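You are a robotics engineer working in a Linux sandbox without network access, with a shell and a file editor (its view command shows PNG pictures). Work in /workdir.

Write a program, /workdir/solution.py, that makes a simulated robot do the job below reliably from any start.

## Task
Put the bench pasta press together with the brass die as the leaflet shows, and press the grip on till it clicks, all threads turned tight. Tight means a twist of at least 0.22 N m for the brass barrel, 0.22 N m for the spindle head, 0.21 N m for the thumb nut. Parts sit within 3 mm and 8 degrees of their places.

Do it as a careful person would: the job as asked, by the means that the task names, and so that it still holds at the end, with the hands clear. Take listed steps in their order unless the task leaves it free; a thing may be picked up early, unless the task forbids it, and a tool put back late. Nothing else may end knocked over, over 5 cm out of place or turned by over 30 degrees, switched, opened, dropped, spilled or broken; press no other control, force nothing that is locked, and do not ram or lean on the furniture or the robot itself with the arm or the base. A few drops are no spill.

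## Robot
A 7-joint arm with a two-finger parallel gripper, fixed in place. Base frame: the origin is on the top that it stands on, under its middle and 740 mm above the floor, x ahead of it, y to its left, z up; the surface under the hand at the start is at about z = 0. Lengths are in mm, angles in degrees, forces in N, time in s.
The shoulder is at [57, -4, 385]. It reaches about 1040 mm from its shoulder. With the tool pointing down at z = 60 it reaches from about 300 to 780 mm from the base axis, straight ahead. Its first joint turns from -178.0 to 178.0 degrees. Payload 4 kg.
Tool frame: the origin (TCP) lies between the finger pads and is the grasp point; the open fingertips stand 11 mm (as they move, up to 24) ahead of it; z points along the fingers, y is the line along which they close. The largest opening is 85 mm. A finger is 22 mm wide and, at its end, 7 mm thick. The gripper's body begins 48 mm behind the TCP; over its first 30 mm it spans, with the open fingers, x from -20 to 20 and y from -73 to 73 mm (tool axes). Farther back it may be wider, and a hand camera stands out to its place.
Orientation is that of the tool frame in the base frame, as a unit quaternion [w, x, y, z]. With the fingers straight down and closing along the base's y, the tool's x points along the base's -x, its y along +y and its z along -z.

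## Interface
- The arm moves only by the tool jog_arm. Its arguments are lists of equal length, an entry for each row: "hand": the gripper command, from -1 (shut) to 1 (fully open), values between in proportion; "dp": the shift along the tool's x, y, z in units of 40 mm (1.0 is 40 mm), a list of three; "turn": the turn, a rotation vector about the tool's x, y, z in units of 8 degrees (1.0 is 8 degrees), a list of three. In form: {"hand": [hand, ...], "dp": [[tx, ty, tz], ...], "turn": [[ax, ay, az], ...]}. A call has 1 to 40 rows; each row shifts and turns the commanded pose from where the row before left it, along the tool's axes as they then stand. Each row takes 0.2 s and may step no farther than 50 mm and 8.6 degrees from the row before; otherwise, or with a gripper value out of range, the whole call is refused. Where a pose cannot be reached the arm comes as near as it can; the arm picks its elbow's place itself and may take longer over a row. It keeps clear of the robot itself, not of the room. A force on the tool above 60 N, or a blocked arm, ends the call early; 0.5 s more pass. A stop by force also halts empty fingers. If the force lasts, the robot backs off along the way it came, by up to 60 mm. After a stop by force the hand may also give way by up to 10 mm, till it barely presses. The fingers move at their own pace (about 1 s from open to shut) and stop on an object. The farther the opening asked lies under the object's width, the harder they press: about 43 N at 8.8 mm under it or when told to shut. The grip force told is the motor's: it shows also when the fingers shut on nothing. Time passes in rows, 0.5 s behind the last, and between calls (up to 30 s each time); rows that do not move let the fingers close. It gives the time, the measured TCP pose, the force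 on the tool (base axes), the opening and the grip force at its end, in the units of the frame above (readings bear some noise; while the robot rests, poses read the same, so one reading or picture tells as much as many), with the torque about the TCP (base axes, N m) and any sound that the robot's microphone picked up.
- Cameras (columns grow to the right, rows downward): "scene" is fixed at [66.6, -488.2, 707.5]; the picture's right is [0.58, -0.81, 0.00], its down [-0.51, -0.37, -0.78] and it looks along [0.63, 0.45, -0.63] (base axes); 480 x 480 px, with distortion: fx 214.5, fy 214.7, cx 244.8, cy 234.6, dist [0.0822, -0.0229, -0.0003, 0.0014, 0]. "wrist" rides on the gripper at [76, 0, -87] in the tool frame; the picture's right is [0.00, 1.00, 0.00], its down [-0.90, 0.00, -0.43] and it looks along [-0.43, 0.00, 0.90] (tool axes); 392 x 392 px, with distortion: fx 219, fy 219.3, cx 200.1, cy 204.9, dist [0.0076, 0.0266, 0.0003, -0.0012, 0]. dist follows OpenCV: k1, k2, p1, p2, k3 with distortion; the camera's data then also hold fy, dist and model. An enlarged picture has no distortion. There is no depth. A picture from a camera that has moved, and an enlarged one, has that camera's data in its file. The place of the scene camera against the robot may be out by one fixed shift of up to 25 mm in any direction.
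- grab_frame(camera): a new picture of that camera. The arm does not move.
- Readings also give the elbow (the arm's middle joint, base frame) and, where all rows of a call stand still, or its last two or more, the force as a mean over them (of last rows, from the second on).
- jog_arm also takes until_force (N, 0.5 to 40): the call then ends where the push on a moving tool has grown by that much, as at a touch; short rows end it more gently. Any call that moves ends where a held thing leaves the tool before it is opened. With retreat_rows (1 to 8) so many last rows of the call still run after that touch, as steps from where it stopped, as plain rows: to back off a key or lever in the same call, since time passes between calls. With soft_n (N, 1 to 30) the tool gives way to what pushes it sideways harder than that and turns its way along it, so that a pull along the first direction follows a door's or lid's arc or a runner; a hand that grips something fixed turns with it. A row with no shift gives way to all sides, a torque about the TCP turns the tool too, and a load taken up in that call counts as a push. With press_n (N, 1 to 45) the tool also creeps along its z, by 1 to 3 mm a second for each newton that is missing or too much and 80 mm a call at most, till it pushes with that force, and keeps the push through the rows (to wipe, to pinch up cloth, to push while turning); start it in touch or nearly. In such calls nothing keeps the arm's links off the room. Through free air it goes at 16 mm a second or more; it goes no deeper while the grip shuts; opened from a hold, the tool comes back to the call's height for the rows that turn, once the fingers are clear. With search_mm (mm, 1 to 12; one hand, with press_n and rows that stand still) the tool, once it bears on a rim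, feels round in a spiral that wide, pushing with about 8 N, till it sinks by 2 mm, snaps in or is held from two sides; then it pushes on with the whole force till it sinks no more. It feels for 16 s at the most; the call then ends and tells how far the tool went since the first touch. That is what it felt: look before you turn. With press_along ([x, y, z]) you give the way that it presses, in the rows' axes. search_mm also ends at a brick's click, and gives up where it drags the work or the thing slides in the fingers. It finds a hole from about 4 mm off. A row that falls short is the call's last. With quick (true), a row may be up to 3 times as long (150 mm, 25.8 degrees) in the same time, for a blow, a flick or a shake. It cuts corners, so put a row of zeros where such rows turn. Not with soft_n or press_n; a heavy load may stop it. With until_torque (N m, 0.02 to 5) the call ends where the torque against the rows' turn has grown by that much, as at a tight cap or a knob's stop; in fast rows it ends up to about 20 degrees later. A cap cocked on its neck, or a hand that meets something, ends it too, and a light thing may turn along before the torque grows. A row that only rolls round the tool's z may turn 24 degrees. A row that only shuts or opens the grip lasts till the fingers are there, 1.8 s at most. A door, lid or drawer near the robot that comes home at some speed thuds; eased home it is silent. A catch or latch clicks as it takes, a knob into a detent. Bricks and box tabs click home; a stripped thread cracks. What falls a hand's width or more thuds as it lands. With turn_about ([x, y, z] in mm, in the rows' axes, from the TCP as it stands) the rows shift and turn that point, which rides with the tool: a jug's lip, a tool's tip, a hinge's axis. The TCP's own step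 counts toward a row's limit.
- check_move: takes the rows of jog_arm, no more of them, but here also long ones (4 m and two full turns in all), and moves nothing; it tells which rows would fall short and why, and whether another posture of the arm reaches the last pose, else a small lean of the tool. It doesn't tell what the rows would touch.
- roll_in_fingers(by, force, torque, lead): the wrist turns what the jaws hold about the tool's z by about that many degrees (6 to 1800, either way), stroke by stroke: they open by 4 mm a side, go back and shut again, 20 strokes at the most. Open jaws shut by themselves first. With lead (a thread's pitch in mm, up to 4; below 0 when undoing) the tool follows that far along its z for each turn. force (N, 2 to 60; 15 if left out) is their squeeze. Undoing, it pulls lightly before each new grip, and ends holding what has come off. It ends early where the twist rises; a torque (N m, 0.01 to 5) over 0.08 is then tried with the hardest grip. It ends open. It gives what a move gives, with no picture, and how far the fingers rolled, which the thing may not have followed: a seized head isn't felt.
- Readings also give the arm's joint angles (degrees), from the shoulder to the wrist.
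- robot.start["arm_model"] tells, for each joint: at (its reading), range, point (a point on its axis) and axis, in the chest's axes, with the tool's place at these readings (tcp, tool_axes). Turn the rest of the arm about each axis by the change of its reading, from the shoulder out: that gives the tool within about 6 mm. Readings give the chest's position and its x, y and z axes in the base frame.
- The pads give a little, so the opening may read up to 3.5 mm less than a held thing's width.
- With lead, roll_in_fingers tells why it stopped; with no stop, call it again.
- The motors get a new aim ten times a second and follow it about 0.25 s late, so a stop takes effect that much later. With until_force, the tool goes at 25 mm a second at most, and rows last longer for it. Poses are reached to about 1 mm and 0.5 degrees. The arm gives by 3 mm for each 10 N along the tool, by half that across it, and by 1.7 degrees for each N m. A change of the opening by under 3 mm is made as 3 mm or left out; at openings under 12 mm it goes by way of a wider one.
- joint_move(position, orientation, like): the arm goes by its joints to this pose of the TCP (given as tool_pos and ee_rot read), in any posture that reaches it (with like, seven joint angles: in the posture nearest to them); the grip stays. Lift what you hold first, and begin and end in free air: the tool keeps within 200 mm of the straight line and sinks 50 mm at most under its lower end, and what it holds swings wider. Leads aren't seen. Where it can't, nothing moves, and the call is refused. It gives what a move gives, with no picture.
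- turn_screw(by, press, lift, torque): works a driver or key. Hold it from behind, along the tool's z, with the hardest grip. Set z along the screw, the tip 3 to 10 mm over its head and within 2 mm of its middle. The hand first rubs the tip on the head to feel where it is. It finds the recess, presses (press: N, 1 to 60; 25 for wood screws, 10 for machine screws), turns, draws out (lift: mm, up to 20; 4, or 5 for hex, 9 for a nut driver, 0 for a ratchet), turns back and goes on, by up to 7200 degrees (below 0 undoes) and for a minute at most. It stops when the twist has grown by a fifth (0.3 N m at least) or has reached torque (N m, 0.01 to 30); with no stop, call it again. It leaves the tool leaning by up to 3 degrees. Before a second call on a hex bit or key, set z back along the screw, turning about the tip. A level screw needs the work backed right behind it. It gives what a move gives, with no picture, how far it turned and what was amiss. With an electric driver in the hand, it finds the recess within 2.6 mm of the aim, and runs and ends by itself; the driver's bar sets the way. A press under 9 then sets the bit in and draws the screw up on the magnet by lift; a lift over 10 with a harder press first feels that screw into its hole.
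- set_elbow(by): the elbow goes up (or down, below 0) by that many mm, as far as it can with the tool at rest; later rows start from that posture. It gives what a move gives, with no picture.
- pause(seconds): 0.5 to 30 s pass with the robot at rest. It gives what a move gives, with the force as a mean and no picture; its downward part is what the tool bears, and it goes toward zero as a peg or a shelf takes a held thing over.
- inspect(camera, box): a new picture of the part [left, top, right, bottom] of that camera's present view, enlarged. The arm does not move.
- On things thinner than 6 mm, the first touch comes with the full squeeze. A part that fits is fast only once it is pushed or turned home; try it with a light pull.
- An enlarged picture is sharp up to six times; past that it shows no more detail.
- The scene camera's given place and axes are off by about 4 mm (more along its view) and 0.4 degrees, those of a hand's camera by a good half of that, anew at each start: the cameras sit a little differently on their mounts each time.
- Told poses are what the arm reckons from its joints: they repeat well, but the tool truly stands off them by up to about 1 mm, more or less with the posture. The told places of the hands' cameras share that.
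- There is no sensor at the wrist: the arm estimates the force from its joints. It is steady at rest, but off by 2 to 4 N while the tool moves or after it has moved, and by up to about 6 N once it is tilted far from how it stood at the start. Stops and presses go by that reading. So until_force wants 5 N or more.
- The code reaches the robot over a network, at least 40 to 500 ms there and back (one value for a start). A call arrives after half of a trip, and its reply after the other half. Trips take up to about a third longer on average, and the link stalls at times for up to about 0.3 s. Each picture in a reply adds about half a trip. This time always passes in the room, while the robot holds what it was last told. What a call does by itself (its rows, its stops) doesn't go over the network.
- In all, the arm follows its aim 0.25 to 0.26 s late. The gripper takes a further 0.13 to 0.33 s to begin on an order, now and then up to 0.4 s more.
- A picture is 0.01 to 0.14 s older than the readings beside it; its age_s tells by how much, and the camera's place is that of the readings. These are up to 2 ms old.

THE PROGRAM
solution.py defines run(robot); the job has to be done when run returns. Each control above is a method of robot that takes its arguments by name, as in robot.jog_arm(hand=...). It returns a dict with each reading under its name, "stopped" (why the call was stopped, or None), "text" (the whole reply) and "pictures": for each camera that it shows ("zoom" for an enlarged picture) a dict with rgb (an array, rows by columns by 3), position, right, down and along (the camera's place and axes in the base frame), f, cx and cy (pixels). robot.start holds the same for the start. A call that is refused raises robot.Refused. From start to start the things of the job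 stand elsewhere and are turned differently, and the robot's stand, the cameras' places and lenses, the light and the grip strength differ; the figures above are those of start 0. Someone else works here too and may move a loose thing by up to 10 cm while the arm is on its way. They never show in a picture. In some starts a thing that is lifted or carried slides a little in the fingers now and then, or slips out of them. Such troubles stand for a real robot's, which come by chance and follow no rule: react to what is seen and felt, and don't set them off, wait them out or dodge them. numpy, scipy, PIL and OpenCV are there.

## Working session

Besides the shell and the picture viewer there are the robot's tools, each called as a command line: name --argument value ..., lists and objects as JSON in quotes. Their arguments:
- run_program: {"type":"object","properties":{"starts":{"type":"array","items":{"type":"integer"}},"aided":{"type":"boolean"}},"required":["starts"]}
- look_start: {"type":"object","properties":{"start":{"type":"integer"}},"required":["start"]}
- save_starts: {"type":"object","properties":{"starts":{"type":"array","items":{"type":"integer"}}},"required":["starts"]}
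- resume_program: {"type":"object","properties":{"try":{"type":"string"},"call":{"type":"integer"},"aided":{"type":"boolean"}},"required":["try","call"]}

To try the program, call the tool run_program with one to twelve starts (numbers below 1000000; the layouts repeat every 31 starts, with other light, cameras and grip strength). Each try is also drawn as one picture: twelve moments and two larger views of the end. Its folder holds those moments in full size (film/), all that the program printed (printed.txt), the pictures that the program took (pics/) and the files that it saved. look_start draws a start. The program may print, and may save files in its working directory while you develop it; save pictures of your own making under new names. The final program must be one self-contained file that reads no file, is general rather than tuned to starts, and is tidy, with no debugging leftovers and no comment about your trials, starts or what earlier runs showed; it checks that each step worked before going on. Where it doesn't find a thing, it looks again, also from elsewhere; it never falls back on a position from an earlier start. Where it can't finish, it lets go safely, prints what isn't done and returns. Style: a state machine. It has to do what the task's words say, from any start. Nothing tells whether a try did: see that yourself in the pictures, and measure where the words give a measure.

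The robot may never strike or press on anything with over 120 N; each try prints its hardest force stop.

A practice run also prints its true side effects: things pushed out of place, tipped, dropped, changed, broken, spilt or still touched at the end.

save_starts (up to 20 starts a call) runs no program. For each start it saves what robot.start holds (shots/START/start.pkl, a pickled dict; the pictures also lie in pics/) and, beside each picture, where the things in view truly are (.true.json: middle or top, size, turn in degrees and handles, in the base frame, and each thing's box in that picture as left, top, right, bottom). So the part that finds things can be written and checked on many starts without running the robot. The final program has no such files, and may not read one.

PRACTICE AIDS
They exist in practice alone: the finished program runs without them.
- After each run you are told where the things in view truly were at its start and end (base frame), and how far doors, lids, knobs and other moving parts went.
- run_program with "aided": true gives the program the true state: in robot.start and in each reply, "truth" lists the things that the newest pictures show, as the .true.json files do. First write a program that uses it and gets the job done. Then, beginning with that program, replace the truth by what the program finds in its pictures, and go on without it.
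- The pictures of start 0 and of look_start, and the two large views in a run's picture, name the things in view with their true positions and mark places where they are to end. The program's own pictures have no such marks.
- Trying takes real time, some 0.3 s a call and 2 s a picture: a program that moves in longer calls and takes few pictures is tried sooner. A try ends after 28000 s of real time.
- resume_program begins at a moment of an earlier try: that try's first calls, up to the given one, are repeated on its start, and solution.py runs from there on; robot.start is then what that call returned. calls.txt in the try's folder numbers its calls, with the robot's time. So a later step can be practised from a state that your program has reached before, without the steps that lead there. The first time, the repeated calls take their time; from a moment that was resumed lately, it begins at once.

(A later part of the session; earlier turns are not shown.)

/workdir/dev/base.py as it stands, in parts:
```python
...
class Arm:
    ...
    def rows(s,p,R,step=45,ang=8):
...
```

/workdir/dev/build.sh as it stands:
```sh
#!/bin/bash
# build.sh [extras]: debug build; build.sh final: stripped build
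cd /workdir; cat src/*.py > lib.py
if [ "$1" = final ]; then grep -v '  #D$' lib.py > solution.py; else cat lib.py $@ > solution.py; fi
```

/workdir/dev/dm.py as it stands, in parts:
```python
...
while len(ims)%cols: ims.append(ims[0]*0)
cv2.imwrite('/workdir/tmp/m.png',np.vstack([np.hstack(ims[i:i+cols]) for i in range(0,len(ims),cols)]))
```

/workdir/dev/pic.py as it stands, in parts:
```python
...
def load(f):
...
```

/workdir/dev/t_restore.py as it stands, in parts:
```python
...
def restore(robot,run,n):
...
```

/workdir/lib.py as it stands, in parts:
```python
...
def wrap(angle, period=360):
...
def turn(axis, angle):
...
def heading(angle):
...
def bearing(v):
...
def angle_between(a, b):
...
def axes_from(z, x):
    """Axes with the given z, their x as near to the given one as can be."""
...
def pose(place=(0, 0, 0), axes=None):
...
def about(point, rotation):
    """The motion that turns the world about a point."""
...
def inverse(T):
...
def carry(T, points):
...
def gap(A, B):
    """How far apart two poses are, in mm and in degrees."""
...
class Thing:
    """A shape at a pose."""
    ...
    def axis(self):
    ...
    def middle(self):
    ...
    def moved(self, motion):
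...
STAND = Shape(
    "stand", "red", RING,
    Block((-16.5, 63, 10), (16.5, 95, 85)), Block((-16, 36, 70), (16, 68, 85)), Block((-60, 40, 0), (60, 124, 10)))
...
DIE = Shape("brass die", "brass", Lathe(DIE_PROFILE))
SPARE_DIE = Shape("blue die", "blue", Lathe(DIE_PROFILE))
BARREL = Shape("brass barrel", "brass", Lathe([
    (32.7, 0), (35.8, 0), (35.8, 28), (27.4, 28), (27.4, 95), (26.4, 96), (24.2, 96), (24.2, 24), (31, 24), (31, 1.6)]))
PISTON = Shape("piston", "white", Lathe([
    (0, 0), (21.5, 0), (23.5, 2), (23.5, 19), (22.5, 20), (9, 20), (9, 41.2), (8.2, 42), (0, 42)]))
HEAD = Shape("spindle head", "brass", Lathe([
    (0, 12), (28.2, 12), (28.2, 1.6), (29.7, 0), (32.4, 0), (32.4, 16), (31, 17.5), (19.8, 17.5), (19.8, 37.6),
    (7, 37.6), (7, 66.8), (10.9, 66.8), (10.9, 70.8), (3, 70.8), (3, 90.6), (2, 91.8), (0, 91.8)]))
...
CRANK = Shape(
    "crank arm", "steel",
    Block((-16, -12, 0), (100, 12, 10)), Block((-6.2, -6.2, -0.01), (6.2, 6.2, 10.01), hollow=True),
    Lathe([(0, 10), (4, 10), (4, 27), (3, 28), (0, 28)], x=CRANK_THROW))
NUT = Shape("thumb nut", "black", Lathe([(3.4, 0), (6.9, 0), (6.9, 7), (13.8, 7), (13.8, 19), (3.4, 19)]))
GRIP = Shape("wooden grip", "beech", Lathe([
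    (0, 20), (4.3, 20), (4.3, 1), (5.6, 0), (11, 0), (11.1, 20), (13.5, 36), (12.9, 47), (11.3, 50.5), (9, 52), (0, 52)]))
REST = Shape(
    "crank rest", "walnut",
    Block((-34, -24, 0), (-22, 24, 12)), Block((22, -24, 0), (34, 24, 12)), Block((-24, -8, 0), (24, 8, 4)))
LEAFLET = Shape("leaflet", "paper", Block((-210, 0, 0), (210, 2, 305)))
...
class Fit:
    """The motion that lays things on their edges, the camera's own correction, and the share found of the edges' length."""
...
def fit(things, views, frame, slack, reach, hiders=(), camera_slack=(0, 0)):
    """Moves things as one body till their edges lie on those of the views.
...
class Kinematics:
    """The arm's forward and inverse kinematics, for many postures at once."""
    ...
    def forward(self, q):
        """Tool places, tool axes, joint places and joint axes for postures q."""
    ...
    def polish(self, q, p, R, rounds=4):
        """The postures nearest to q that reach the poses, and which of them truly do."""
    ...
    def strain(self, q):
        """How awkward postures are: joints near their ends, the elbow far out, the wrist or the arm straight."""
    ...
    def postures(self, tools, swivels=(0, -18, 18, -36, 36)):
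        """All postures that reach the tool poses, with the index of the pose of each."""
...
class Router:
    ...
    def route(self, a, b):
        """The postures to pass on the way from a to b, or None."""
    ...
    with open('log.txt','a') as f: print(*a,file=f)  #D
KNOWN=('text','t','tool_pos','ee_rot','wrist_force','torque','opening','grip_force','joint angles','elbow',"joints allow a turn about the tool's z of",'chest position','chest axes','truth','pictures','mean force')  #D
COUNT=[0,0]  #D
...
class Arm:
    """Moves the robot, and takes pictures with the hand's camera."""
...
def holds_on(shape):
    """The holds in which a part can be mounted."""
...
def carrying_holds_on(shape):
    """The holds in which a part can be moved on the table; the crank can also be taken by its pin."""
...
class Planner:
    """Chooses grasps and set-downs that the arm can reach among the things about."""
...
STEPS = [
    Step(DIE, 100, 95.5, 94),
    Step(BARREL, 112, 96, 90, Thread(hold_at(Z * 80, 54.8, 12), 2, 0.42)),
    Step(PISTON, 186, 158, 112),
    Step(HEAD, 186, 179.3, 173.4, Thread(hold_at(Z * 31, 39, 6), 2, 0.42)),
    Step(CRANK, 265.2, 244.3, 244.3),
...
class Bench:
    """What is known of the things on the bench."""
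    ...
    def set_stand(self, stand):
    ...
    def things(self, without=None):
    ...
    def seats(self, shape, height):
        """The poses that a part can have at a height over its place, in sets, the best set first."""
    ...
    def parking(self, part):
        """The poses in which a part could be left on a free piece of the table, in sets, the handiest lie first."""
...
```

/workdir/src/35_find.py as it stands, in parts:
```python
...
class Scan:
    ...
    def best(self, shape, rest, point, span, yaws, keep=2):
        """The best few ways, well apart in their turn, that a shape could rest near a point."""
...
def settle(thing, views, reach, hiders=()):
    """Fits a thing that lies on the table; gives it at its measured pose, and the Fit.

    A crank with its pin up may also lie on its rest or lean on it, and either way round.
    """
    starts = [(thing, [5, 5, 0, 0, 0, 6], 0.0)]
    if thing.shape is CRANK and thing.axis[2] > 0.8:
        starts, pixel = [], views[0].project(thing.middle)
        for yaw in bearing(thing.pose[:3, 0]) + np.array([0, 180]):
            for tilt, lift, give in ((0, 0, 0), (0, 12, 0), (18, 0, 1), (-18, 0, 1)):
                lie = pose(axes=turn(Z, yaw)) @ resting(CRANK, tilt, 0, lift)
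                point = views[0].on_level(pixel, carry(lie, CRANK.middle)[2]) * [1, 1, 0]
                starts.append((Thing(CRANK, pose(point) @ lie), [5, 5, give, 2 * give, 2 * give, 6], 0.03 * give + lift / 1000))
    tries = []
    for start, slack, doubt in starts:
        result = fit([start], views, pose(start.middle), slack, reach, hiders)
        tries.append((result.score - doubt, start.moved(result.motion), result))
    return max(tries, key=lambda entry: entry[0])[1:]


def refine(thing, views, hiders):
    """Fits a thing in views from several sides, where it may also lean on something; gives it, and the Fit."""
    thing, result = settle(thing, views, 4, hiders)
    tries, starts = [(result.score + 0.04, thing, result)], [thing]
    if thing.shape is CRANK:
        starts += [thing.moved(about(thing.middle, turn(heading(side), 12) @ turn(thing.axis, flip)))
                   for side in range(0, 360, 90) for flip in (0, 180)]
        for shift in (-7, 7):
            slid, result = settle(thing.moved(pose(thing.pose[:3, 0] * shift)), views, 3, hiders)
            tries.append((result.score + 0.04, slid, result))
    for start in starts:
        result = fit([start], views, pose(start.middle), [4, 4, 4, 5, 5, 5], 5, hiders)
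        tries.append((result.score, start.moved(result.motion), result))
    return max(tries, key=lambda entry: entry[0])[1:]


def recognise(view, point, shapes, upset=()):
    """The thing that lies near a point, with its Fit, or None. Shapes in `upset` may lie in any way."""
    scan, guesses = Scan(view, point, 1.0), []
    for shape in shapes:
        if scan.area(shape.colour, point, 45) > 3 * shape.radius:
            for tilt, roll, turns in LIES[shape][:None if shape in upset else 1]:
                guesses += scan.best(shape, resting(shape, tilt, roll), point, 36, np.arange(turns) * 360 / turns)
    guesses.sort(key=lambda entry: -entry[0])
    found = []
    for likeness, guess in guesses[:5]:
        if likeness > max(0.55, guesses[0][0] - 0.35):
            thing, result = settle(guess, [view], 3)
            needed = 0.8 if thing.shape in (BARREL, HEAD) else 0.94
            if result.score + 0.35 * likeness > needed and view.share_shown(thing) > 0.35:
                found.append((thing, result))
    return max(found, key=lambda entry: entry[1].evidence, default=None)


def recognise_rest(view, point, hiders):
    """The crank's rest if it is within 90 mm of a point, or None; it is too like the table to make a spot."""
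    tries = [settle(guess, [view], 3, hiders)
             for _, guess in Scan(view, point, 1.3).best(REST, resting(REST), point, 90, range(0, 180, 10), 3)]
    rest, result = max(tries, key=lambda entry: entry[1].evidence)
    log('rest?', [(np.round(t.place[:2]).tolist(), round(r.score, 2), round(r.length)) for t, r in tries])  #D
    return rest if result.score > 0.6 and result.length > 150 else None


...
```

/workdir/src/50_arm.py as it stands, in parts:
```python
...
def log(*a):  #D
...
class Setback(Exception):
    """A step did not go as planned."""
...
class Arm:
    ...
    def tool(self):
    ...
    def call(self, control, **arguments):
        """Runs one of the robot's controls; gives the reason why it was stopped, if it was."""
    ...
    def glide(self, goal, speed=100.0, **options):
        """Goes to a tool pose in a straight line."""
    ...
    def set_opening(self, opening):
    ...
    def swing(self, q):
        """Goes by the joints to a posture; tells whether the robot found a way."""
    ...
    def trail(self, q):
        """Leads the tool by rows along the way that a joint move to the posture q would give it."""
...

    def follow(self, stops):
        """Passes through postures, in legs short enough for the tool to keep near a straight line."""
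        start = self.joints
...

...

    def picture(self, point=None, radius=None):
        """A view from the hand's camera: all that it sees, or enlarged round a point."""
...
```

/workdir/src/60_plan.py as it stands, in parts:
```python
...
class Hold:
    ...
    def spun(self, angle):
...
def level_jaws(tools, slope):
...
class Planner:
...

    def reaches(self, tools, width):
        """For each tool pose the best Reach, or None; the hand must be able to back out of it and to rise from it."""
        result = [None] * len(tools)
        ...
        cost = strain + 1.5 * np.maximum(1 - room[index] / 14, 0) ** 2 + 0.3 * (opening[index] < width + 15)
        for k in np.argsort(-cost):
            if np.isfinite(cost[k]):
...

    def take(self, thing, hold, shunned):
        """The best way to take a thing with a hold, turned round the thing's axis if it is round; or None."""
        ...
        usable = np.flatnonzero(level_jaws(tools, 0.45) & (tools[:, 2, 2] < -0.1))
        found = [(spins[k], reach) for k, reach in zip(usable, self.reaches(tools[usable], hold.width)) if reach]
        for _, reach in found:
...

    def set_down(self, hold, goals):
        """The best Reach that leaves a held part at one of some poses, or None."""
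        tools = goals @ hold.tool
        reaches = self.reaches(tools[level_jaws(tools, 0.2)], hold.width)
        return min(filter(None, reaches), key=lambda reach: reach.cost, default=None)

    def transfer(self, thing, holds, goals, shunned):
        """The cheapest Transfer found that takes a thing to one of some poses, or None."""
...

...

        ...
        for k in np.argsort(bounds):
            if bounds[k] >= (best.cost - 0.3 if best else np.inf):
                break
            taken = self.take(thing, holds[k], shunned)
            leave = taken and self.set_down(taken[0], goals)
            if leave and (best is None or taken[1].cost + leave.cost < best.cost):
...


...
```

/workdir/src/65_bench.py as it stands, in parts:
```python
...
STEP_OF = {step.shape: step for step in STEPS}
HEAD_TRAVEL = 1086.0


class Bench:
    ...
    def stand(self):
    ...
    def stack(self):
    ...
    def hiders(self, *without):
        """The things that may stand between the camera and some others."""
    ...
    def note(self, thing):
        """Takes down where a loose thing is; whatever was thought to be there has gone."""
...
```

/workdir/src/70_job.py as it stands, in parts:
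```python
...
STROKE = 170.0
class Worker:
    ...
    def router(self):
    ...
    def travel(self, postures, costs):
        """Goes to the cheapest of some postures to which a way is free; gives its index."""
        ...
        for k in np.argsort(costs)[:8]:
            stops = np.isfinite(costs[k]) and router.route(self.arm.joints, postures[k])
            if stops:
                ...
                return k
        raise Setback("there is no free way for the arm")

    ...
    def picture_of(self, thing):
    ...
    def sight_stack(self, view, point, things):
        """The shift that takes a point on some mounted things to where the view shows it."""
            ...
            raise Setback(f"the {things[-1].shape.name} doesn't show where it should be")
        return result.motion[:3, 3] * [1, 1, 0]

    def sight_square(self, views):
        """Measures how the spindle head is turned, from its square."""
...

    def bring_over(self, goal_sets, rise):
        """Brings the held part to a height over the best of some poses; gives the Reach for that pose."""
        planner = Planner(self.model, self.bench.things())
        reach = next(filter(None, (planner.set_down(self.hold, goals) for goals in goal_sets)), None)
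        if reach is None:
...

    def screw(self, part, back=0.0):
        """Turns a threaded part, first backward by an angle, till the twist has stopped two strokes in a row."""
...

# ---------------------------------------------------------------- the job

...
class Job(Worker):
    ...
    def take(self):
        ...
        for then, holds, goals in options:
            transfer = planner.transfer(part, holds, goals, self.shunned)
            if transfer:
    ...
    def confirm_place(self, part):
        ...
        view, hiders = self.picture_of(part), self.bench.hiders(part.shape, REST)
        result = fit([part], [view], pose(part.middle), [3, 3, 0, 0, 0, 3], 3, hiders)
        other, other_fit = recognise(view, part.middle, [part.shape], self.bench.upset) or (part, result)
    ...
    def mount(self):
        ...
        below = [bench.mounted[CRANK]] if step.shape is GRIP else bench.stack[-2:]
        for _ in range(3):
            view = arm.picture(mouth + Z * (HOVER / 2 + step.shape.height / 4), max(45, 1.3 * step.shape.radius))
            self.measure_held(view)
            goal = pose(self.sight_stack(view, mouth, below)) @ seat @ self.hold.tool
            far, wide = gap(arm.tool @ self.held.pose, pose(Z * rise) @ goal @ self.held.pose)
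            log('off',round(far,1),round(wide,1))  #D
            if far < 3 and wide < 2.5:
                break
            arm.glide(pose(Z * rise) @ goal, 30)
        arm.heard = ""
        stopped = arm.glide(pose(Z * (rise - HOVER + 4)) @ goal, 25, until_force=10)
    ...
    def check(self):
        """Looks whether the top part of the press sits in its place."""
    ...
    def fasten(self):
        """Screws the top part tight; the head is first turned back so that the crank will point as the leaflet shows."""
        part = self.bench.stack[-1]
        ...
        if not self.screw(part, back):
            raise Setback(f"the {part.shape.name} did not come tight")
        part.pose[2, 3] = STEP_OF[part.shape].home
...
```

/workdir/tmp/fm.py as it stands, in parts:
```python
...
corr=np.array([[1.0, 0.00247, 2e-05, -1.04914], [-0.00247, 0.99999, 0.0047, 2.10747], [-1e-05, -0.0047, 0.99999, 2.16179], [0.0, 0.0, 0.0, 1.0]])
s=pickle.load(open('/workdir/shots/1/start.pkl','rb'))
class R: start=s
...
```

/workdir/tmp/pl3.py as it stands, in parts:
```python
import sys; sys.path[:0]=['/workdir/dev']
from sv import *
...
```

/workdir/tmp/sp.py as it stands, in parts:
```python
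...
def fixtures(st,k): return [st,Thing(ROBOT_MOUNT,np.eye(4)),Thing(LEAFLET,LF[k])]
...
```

```bash
cd /workdir; cat > dev/ed.py <<'E'
def edit(p,*pairs):
    p='/workdir/src/'+p; s=open(p).read()
    for a,b in zip(pairs[::2],pairs[1::2]):
        if isinstance(a,tuple):
            i=s.index(a[0]); j=s.index(a[1],i); s=s[:i]+b+s[j:]
        else:
            assert s.count(a)==1,(s.count(a),a); s=s.replace(a,b)
    open(p,'w').write(s)
E
cat > tmp/e1.py <<'E'
import sys; sys.path.insert(0,'/workdir/dev'); from ed import edit
edit('50_arm.py',
('    def follow(self, stops):','    def picture(self'), '''    def advance(self, q, halvings=2):
        """Goes to a posture; where the robot finds no way it does so by halves, and in the end by rows."""
        if self.swing(q):
            return
        if halvings:
            self.advance((self.joints + q) / 2, halvings - 1)
            self.advance(q, halvings - 1)
        else:
            self.trail(q)
            if np.abs(self.joints - q).max() > 8:
                self.swing(q)

    def follow(self, stops):
        """Passes through postures, in legs that keep the tool near a straight line; tells whether the arm kept to them."""
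        start = self.joints
        for stop in stops:
            for legs in range(1, 9):
                path = self.model.forward(np.linspace(start, stop, 8 * legs + 1))[0]
                pieces = [path[8 * k:8 * k + 9] for k in range(legs)]
                if all(np.linalg.norm(p - np.linspace(p[0], p[-1], 9), axis=1).max() < 120
                       and p[:, 2].min() > min(p[0, 2], p[-1, 2]) - 25 for p in pieces):
                    break
            for q in np.linspace(start, stop, legs + 1)[1:]:
                self.advance(q)
                if np.abs(self.joints - q).max() > 25:
                    return False
            start = stop
        return True

    def rewind(self, tool, posture):
        """Turns the hand round its own axis to a pose, and brings the arm back to a posture like the given one."""
        legs = math.ceil(np.abs(self.joints - posture)[:6].max() / 13 + 0.01)
        q = np.linspace(self.joints, posture, legs + 1)[1:]
        axes = [axes_from(tool[:3, 2], R[:, 0]) for R in self.model.forward(q)[1][:-1]] + [tool[:3, :3]]
        for via, R in zip(self.model.polish(q, tool[:3, 3], np.array(axes))[0], axes):
            if not self.swing(via):
                self.glide(pose(tool[:3, 3], R))

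    def stroke(self, angle, **options):
        """Turns what lies between the jaws and lets go of it; gives the reason why it ended early, if it did."""
        stopped = self.call("roll_in_fingers", by=angle, force=25, **options)
        self.aim, self.asked_opening = self.tool, self.opening
        return stopped

''')
edit('35_find.py',
'    return rest if result.score > 0.6 and result.length > 150 else None','    return rest if (result.score - 0.35) * result.length > 55 else None',
('    thing, result = settle(thing, views, 4, hiders)','def recognise(view'),'''    shifts = (0, -7, 7) if thing.shape is CRANK else (0,)
    thing, result = max((settle(thing.moved(pose(thing.pose[:3, 0] * shift)), views, 4, hiders) for shift in shifts),
                        key=lambda entry: entry[1].score)
    starts = [thing]
    if thing.shape is CRANK:
        starts += [thing.moved(about(thing.middle, turn(heading(side), 12) @ turn(thing.axis, flip)))
                   for side in range(0, 360, 90) for flip in (0, 180)]
    tries = [(fit([start], views, pose(start.middle), [4, 4, 4, 5, 5, 5], 5, hiders), start) for start in starts]
    free_fit, start = max(tries, key=lambda entry: entry[0].score)
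    free = start.moved(free_fit.motion)
    if free_fit.score < result.score + 0.04 or (abs(free.middle[2] - thing.middle[2]) < 3 and angle_between(free.axis, thing.axis) < 4):
        return thing, result
    return free.moved(pose(Z * max(0, -carry(free.pose, free.shape.corners)[:, 2].min()))), free_fit


''')
edit('60_plan.py',
'''    def reaches(self, tools, width):
        """For each tool pose the best Reach, or None; the hand must be able to back out of it and to rise from it."""''',
'''    def reaches(self, tools, width, start):
        """For each tool pose the best Reach from a posture, or None; the hand must be able to back out and to rise."""''',
"        for k in np.argsort(-cost):","        cost += np.abs(q - start).max(1) / 300\n        for k in np.argsort(-cost):",
"    def take(self, thing, hold, shunned):","    def take(self, thing, hold, start, shunned):",
"self.reaches(tools[usable], hold.width))","self.reaches(tools[usable], hold.width, start))",
"    def set_down(self, hold, goals):","    def set_down(self, hold, goals, start):",
"self.reaches(tools[level_jaws(tools, 0.2)], hold.width)","self.reaches(tools[level_jaws(tools, 0.2)], hold.width, start)",
"def transfer(self, thing, holds, goals, shunned):","def transfer(self, thing, holds, goals, start, shunned):",
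"(best.cost - 0.3 if best","(best.cost - 0.7 if best",
"self.take(thing, holds[k], shunned)","self.take(thing, holds[k], start, shunned)",
"self.set_down(taken[0], goals)","self.set_down(taken[0], goals, taken[1].posture)")
edit('65_bench.py','HEAD_TRAVEL = 1086.0\n','')
edit('70_job.py',
('            stops = np.isfinite(costs[k])','        raise Setback("there is no free'),'''            for _ in range(3):
                stops = np.isfinite(costs[k]) and router.route(self.arm.joints, postures[k])
                if not stops:
                    break
                if self.arm.follow(stops):
                    return k
''',
('        tries = []\n        for swivel, give, doubt','    def bring_over'),'''
        def merit_from(slide, swivel, give):
            start = part.moved(about(pads[:3, 3], turn(tool[:3, 1], swivel)) @ pose(part.axis * slide))
            result = fit([start], [view], pads, [give, 0.7, give, 1, 4, 1.5], give, self.bench.hiders())
            seen = start.moved(result.motion)
            far, wide = gap(pads, seen.pose @ inverse(part.pose) @ pads)
            return result.score - 0.015 * far - 0.006 * wide, result.score, seen

        tries = [merit_from(0, swivel, give) for swivel, give in ((0, 2), (0, 5), (-12, 3), (12, 3))]
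        if max(entry[0] for entry in tries) < 0.45:
            tries += [merit_from(slide, swivel, 4) for slide in (0, -9, 9, -18, 18) for swivel in (0, -14, 14, -30, 30)]
        _, score, seen = max(tries, key=lambda entry: entry[0])
        note('held',view,[seen],Fit(None,None,score),[round(t[1],2) for t in tries[:4]],len(tries),np.array(gap(pads, seen.pose @ inverse(part.pose) @ pads)),seen.place)  #D
        if score < 0.35:
            raise Setback(f"the {part.shape.name} doesn't show in the fingers")
        self.held = seen.moved(inverse(tool))

''',
"planner.set_down(self.hold, goals) for","planner.set_down(self.hold, goals, self.arm.joints) for",
('    def screw(self, part','# ---------------------------------------------------------------- the job'),'''    def surround(self, part, ahead):
        """Puts the open fingers round a threaded part from above, with room to turn it by an angle; gives their pose."""
        arm, hold = self.arm, STEP_OF[part.shape].thread.hold
        arm.set_opening(hold.width + 16)
        tools = np.array([part.pose @ hold.spun(angle).tool for angle in range(0, 360, 30)])
        q, index = self.model.postures(pose(Z * (part.shape.height + 55 - hold.tool[2, 3])) @ tools)
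        grasp = tools[index[self.travel(q, self.model.strain(q) + np.abs(q[:, 6] - ahead / 2) / 30)]]
        grasp = pose(self.sight_stack(self.picture_of(part), part.middle, [part])) @ grasp
        if arm.glide(grasp, 25, until_force=12):
            raise Setback(f"the fingers met something on their way round the {part.shape.name}")
        return grasp

    def reseat(self, part, grasp, angle):
        """Lifts a part just off its thread, turns it by an angle and sets it down again; gives the tool's new pose."""
        arm, hold = self.arm, STEP_OF[part.shape].thread.hold
        turned = grasp @ pose(axes=turn(Z, -angle))
        arm.set_opening(hold.width - 12)
        if not arm.glide(pose(Z * 5) @ grasp, 10, until_force=14):
            arm.glide(pose(Z * 5) @ turned)
            arm.glide(pose(-Z * 1.5) @ turned, 10, until_force=8)
            grasp = turned
        arm.set_opening(hold.width + 16)
        return grasp

    def screw(self, part, preset=0.0):
        """Turns a threaded part, first set anew by an angle, till the twist has stopped two strokes in a row."""
        arm, step = self.arm, STEP_OF[part.shape]
        thread = step.thread
        grasp = self.surround(part, STROKE - preset)
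        if abs(preset) > 4:
            grasp = self.reseat(part, grasp, preset)
        posture, lowest, stops = arm.joints, step.home + thread.hold.tool[2, 3], 0
        for _ in range(math.ceil((step.rest - step.home) / thread.lead * 360 / STROKE) + 8):
            stops = stops + 1 if arm.stroke(STROKE, lead=thread.lead, torque=thread.torque) else 0
            if stops == 2:
                break
            grasp[2, 3] = np.clip(arm.tool[2, 3], lowest, max(lowest, grasp[2, 3]))
            arm.rewind(grasp, posture)
        arm.glide(pose(Z * (part.shape.height + 55 - thread.hold.tool[2, 3])) @ arm.aim)
        return stops == 2


''',
"planner.transfer(part, holds, goals, self.shunned)","planner.transfer(part, holds, goals, arm.joints, self.shunned)",
"[3, 3, 0, 0, 0, 3], 3, hiders)","[1.5, 1.5, 1, 0, 0, 2], 3, hiders)",
'''        return result.motion

    def park''','''        return pose(-Z * result.motion[2, 3]) @ result.motion

    def park''',
"            arm.glide(pose(Z * rise) @ goal, 30)\n","            arm.glide(pose(Z * rise) @ goal, 25, until_force=12)\n",
('        """Screws the top part tight; the head','            raise Setback(f"the {part.shape.name} did not come tight")'),'''        """Screws the top part tight. The head takes whole turns, so it is first set as the crank is to point."""
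        part, preset = self.bench.stack[-1], 0.0
        if part.shape is HEAD:
            preset = wrap(bearing(self.bench.stand.pose[:3, 0]) - bearing(part.pose[:3, 0]), 90)
            log('preset',preset)  #D
        self.checked = False
        if not self.screw(part, preset):
''')
E
python tmp/e1.py && cat > dev/t_head.py <<'E'
def run(robot):
    j,st=restore(robot,'028',333)
    j.fasten(); j.check(); print(bearing(j.bench.mounted[HEAD].pose[:3,0]))
E
dev/build.sh dev/t_restore.py dev/t_head.py; python -c "import lib"
```

```text
(no output)
```

resume_program --try "028_start1" --call 333

```text
start 1: the program crashed; ended at 632 s after 5 calls; force stops 0; side effects: none; picture: runs/031_start1/film.png
truly, at the start (base frame, mm): brass die middle [282.0, 270.0, 9.0], turned -134.0 degrees; piston middle [148.0, 403.0, 21.0], turned -80.0 degrees; crank arm middle [541.0, 183.0, 14.0], turned -12.0 degrees; brass barrel middle [354.0, 92.0, 33.0], turned -157.0 degrees; spindle head middle [495.0, 321.0, 19.0], turned 27.0 degrees; thumb nut middle [641.0, 144.0, 10.0], turned -93.0 degrees; wooden grip middle [750.0, 199.0, 13.0], turned 145.0 degrees; leaflet middle [370.0, 574.0, 133.0], turned -4.0 degrees; blue die middle [120.0, 210.0, 9.0], turned 0.0 degrees
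truly, at the end (base frame, mm): brass die middle [390.0, 300.0, 103.0], turned -106.0 degrees; piston middle [148.0, 403.0, 21.0], turned -80.0 degrees; crank arm middle [541.0, 183.0, 14.0], turned -12.0 degrees; brass barrel middle [245.0, 50.0, 33.0], turned 37.0 degrees; spindle head middle [415.0, 58.0, 46.0], turned -31.0 degrees; thumb nut middle [641.0, 144.0, 10.0], turned -93.0 degrees; wooden grip middle [750.0, 199.0, 13.0], turned 145.0 degrees; leaflet middle [370.0, 574.0, 133.0], turned -4.0 degrees; crank rest middle [608.0, 217.0, 6.0], turned 8.0 degrees; blue die middle [120.0, 210.0, 9.0], turned 0.0 degrees
Traceback (most recent call last):
  File "solution.py", line 2087, in run
    j.fasten(); j.check(); print(bearing(j.bench.mounted[HEAD].pose[:3,0]))
    ~~~~~~~~^^
  File "solution.py", line 2001, in fasten
    if not self.screw(part, preset):
           ~~~~~~~~~~^^^^^^^^^^^^^^
  File "solution.py", line 1681, in screw
    grasp = self.surround(part, STROKE - preset)
  File "solution.py", line 1660, in surround
    grasp = pose(self.sight_stack(self.picture_of(part), part.middle, [part])) @ grasp
                 ~~~~~~~~~~~~~~~~^^^^^^^^^^^^^^^^^^^^^^^^^^^^^^^^^^^^^^^^^^^^
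  File "solution.py", line 1594, in sight_stack
    raise Setback(f"the {things[-1].shape.name} doesn't show where it should be")
<run_path>.Setback: the spindle head doesn't show where it should be
```

```bash
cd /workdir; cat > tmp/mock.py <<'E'
import sys,os,pickle; sys.path[:0]=['/workdir']; os.chdir('/workdir/tmp')
from lib import *
import lib
class R:
    class Refused(Exception): pass
    def __init__(s): s.start=pickle.load(open('/workdir/shots/1/start.pkl','rb')); s.m=Kinematics(s.start); s.q=np.array(s.start['joint angles'])
    def rep(s,**k):
        T=s.m.tools(s.q[None])[0]; x,y,z,w=Rot.from_matrix(T[:3,:3]).as_quat()
        return dict(s.start,tool_pos=T[:3,3].round(1).tolist(),ee_rot=[w,x,y,z],stopped=None,**{'joint angles':s.q.tolist()},**k)
    def joint_move(s,position,orientation,like):
        p=s.m.forward(np.linspace(s.q,like,11))[0]; print('jm',np.round(like),np.round(position,1),'dev',np.abs(p-np.linspace(p[0],p[-1],11)).max().round(1)); s.q=np.array(like); return s.rep()
r=R(); a=Arm(r); r.q=np.array([26,33,-24,101,17,49,67.]); a.reading=r.rep(); g=a.tool; g[:3,:3]=axes_from(-Z,g[:3,0]); p=a.joints
r.q=np.array([53,31,16,102,-10,48,-78.]); a.reading=r.rep(); a.rewind(g,p); print(gap(a.tool,g))
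E
dev/build.sh; python tmp/mock.py; rm -f tmp/log.txt
cat > tmp/pl.py <<'E'
import sys; sys.path[:0]=['/workdir/dev']
from lay import *
W=pickle.load(open('/workdir/data/worlds.pkl','rb'))
SH={s.name:s for s in (STAND,LEAFLET,DIE,SPARE_DIE,BARREL,PISTON,HEAD,CRANK,NUT,GRIP,REST)}
for k in list(W)[int(sys.argv[1])::2]:
    m=Kinematics(pickle.load(open(f'/workdir/shots/{k}/start.pkl','rb'))); b=Bench(); w={SH[n]:Thing(SH[n],p) for n,p in W[k].items()}
    b.set_stand(w.pop(STAND)); b.fixtures.update({s:w.pop(s) for s in (LEAFLET,REST) if s in w}); b.loose=w; out=[]; t0=time.time()
    for st in STEPS:
        sh=st.shape; t=b.loose[sh]
        if sh is not CRANK and abs(t.axis[2])<.9: t.pose[:3,:3]=axes_from(t.axis,Z)
        q=m.postures(pose(t.middle*[.85,.85,0]+Z*220,axes_from(-Z,t.middle)))[0]; q=q[np.argmin(m.strain(q))]
        P=Planner(m,b.things(sh)); tag=''
        tr=P.transfer(t,holds_on(sh),b.seats(sh,st.rest)[0],q,())
        if not tr: tag='P'; tr=P.transfer(t,carrying_holds_on(sh),b.parking(t)[0],q,())
        out.append(tag+'%s/%d/%d'%(round(tr.cost,1),angle_between(tr.take.tool[:3,2],-Z),angle_between(tr.hold.tool[:3,2],-Z)) if tr else 'NONE')
        del b.loose[sh]; b.mounted[sh]=Thing(sh,b.seats(sh,st.home)[0][0]); b.mounted[sh].pose[:3,:3]=b.stand.pose[:3,:3]
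    print(k,*out,round(time.time()-t0),flush=True)
E
python tmp/pl.py 0 > tmp/o0 & python tmp/pl.py 1 > tmp/o1; wait; sort -n tmp/o0 tmp/o1
```

```text
jm [ 46.  31.   6. 101.  -4.  48. -42.] [391.9 303.3 227.3] dev 0.7
jm [ 39.  31.  -4. 101.   3.  48.  -5.] [391.9 303.3 227.3] dev 0.6
jm [ 33.  32. -14. 101.  10.  49.  31.] [391.9 303.3 227.3] dev 0.6
jm [ 26.  33. -24. 100.  17.  50.  67.] [391.9 303.3 227.3] dev 0.6
(np.float64(0.0), 2.1063509594772118e-14)
1 1.9/9/9 3.3/15/100 2.7/0/0 3.0/31/80 1.5/0/0 1.5/0/0 2.7/16/80 10
3 2.1/0/0 4.0/2/100 2.7/10/9 3.0/21/89 1.4/0/0 1.5/0/0 1.8/45/39 8
5 1.9/10/9 2.4/27/70 3.4/49/50 2.8/44/70 1.5/0/0 1.5/20/19 2.0/46/39 12Traceback (most recent call last):
  File "/workdir/tmp/pl.py", line 11, in <module>
    q=m.postures(pose(t.middle*[.85,.85,0]+Z*220,axes_from(-Z,t.middle)))[0]; q=q[np.argmin(m.strain(q))]
                                                                                  ~~~~~~~~~^^^^^^^^^^^^^
    return _wrapfunc(a, 'argmin', axis=axis, out=out, **kwds)
    return bound(*args, **kwds)
ValueError: attempt to get argmin of an empty sequence
Traceback (most recent call last):
  File "/workdir/tmp/pl.py", line 11, in <module>
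    q=m.postures(pose(t.middle*[.85,.85,0]+Z*220,axes_from(-Z,t.middle)))[0]; q=q[np.argmin(m.strain(q))]
                                                                                  ~~~~~~~~~^^^^^^^^^^^^^
ValueError: attempt to get argmin of an empty sequence
```

```bash
cd /workdir; sed -i 's/pose(t.middle\*\[.85,.85,0\]+Z\*220/pose(unit(t.middle*[1,1,0])*500+Z*220/' tmp/pl.py; python tmp/pl.py 0 > tmp/o0 & python tmp/pl.py 1 > tmp/o1; wait; sort -n tmp/o0 tmp/o1; dev/build.sh
```

```text
0 1.7/10/9 5.2/15/100 2.7/10/9 4.1/1/109 1.8/0/0 1.5/0/0 2.5/6/80 9
1 1.8/9/9 3.3/15/100 2.6/10/9 3.0/31/80 1.5/0/0 1.5/0/0 2.8/16/80 8
2 1.9/9/9 1.9/49/50 2.7/10/9 2.3/51/59 2.1/15/14 1.7/0/0 2.6/29/59 6
3 2.1/0/0 4.0/2/100 2.7/10/9 3.0/21/89 1.4/0/0 1.6/0/0 1.8/45/39 6
4 1.7/0/0 2.3/31/70 2.7/9/9 2.5/61/50 P3.6/0/0 1.9/30/29 2.4/6/80 8
5 1.8/10/9 2.4/27/70 3.4/49/50 2.8/34/80 1.5/0/0 1.5/20/19 2.0/46/39 8
6 1.8/0/0 3.4/68/29 2.7/9/9 2.5/61/50 1.3/0/0 1.8/19/19 1.9/26/59 9
7 2.1/9/9 3.0/16/89 2.5/0/0 2.6/61/50 2.2/0/0 1.6/29/29 1.9/25/59 8
8 1.8/0/0 3.1/47/50 2.7/10/9 4.2/14/109 1.8/0/0 1.5/10/9 1.8/35/50 8
9 2.0/0/0 2.0/49/50 2.8/40/39 3.4/11/100 1.7/8/14 2.9/49/50 2.8/16/80 8
10 1.8/9/9 1.7/47/50 3.3/19/19 3.5/11/100 1.4/0/0 1.6/0/0 1.9/36/50 6
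11 2.1/9/9 1.8/37/59 2.6/10/9 3.4/21/89 1.7/0/0 1.7/9/9 2.2/35/50 6
15 2.2/9/9 1.8/47/50 2.6/0/0 3.2/21/89 1.6/0/0 1.5/0/0 3.2/3/89 9
18 1.7/0/0 2.4/22/80 2.6/0/0 2.9/31/80 P3.2/0/0 1.5/9/9 2.7/6/80 8
19 1.9/10/9 2.2/31/70 2.8/39/39 3.0/34/80 1.4/0/0 1.5/20/19 1.8/46/39 7
20 1.9/20/19 2.2/27/70 2.7/9/9 2.4/51/59 1.7/0/0 1.5/0/0 2.0/45/39 6
26 1.7/9/9 1.9/47/50 2.6/10/9 4.0/1/109 1.5/0/0 1.5/0/0 1.9/36/50 7
```

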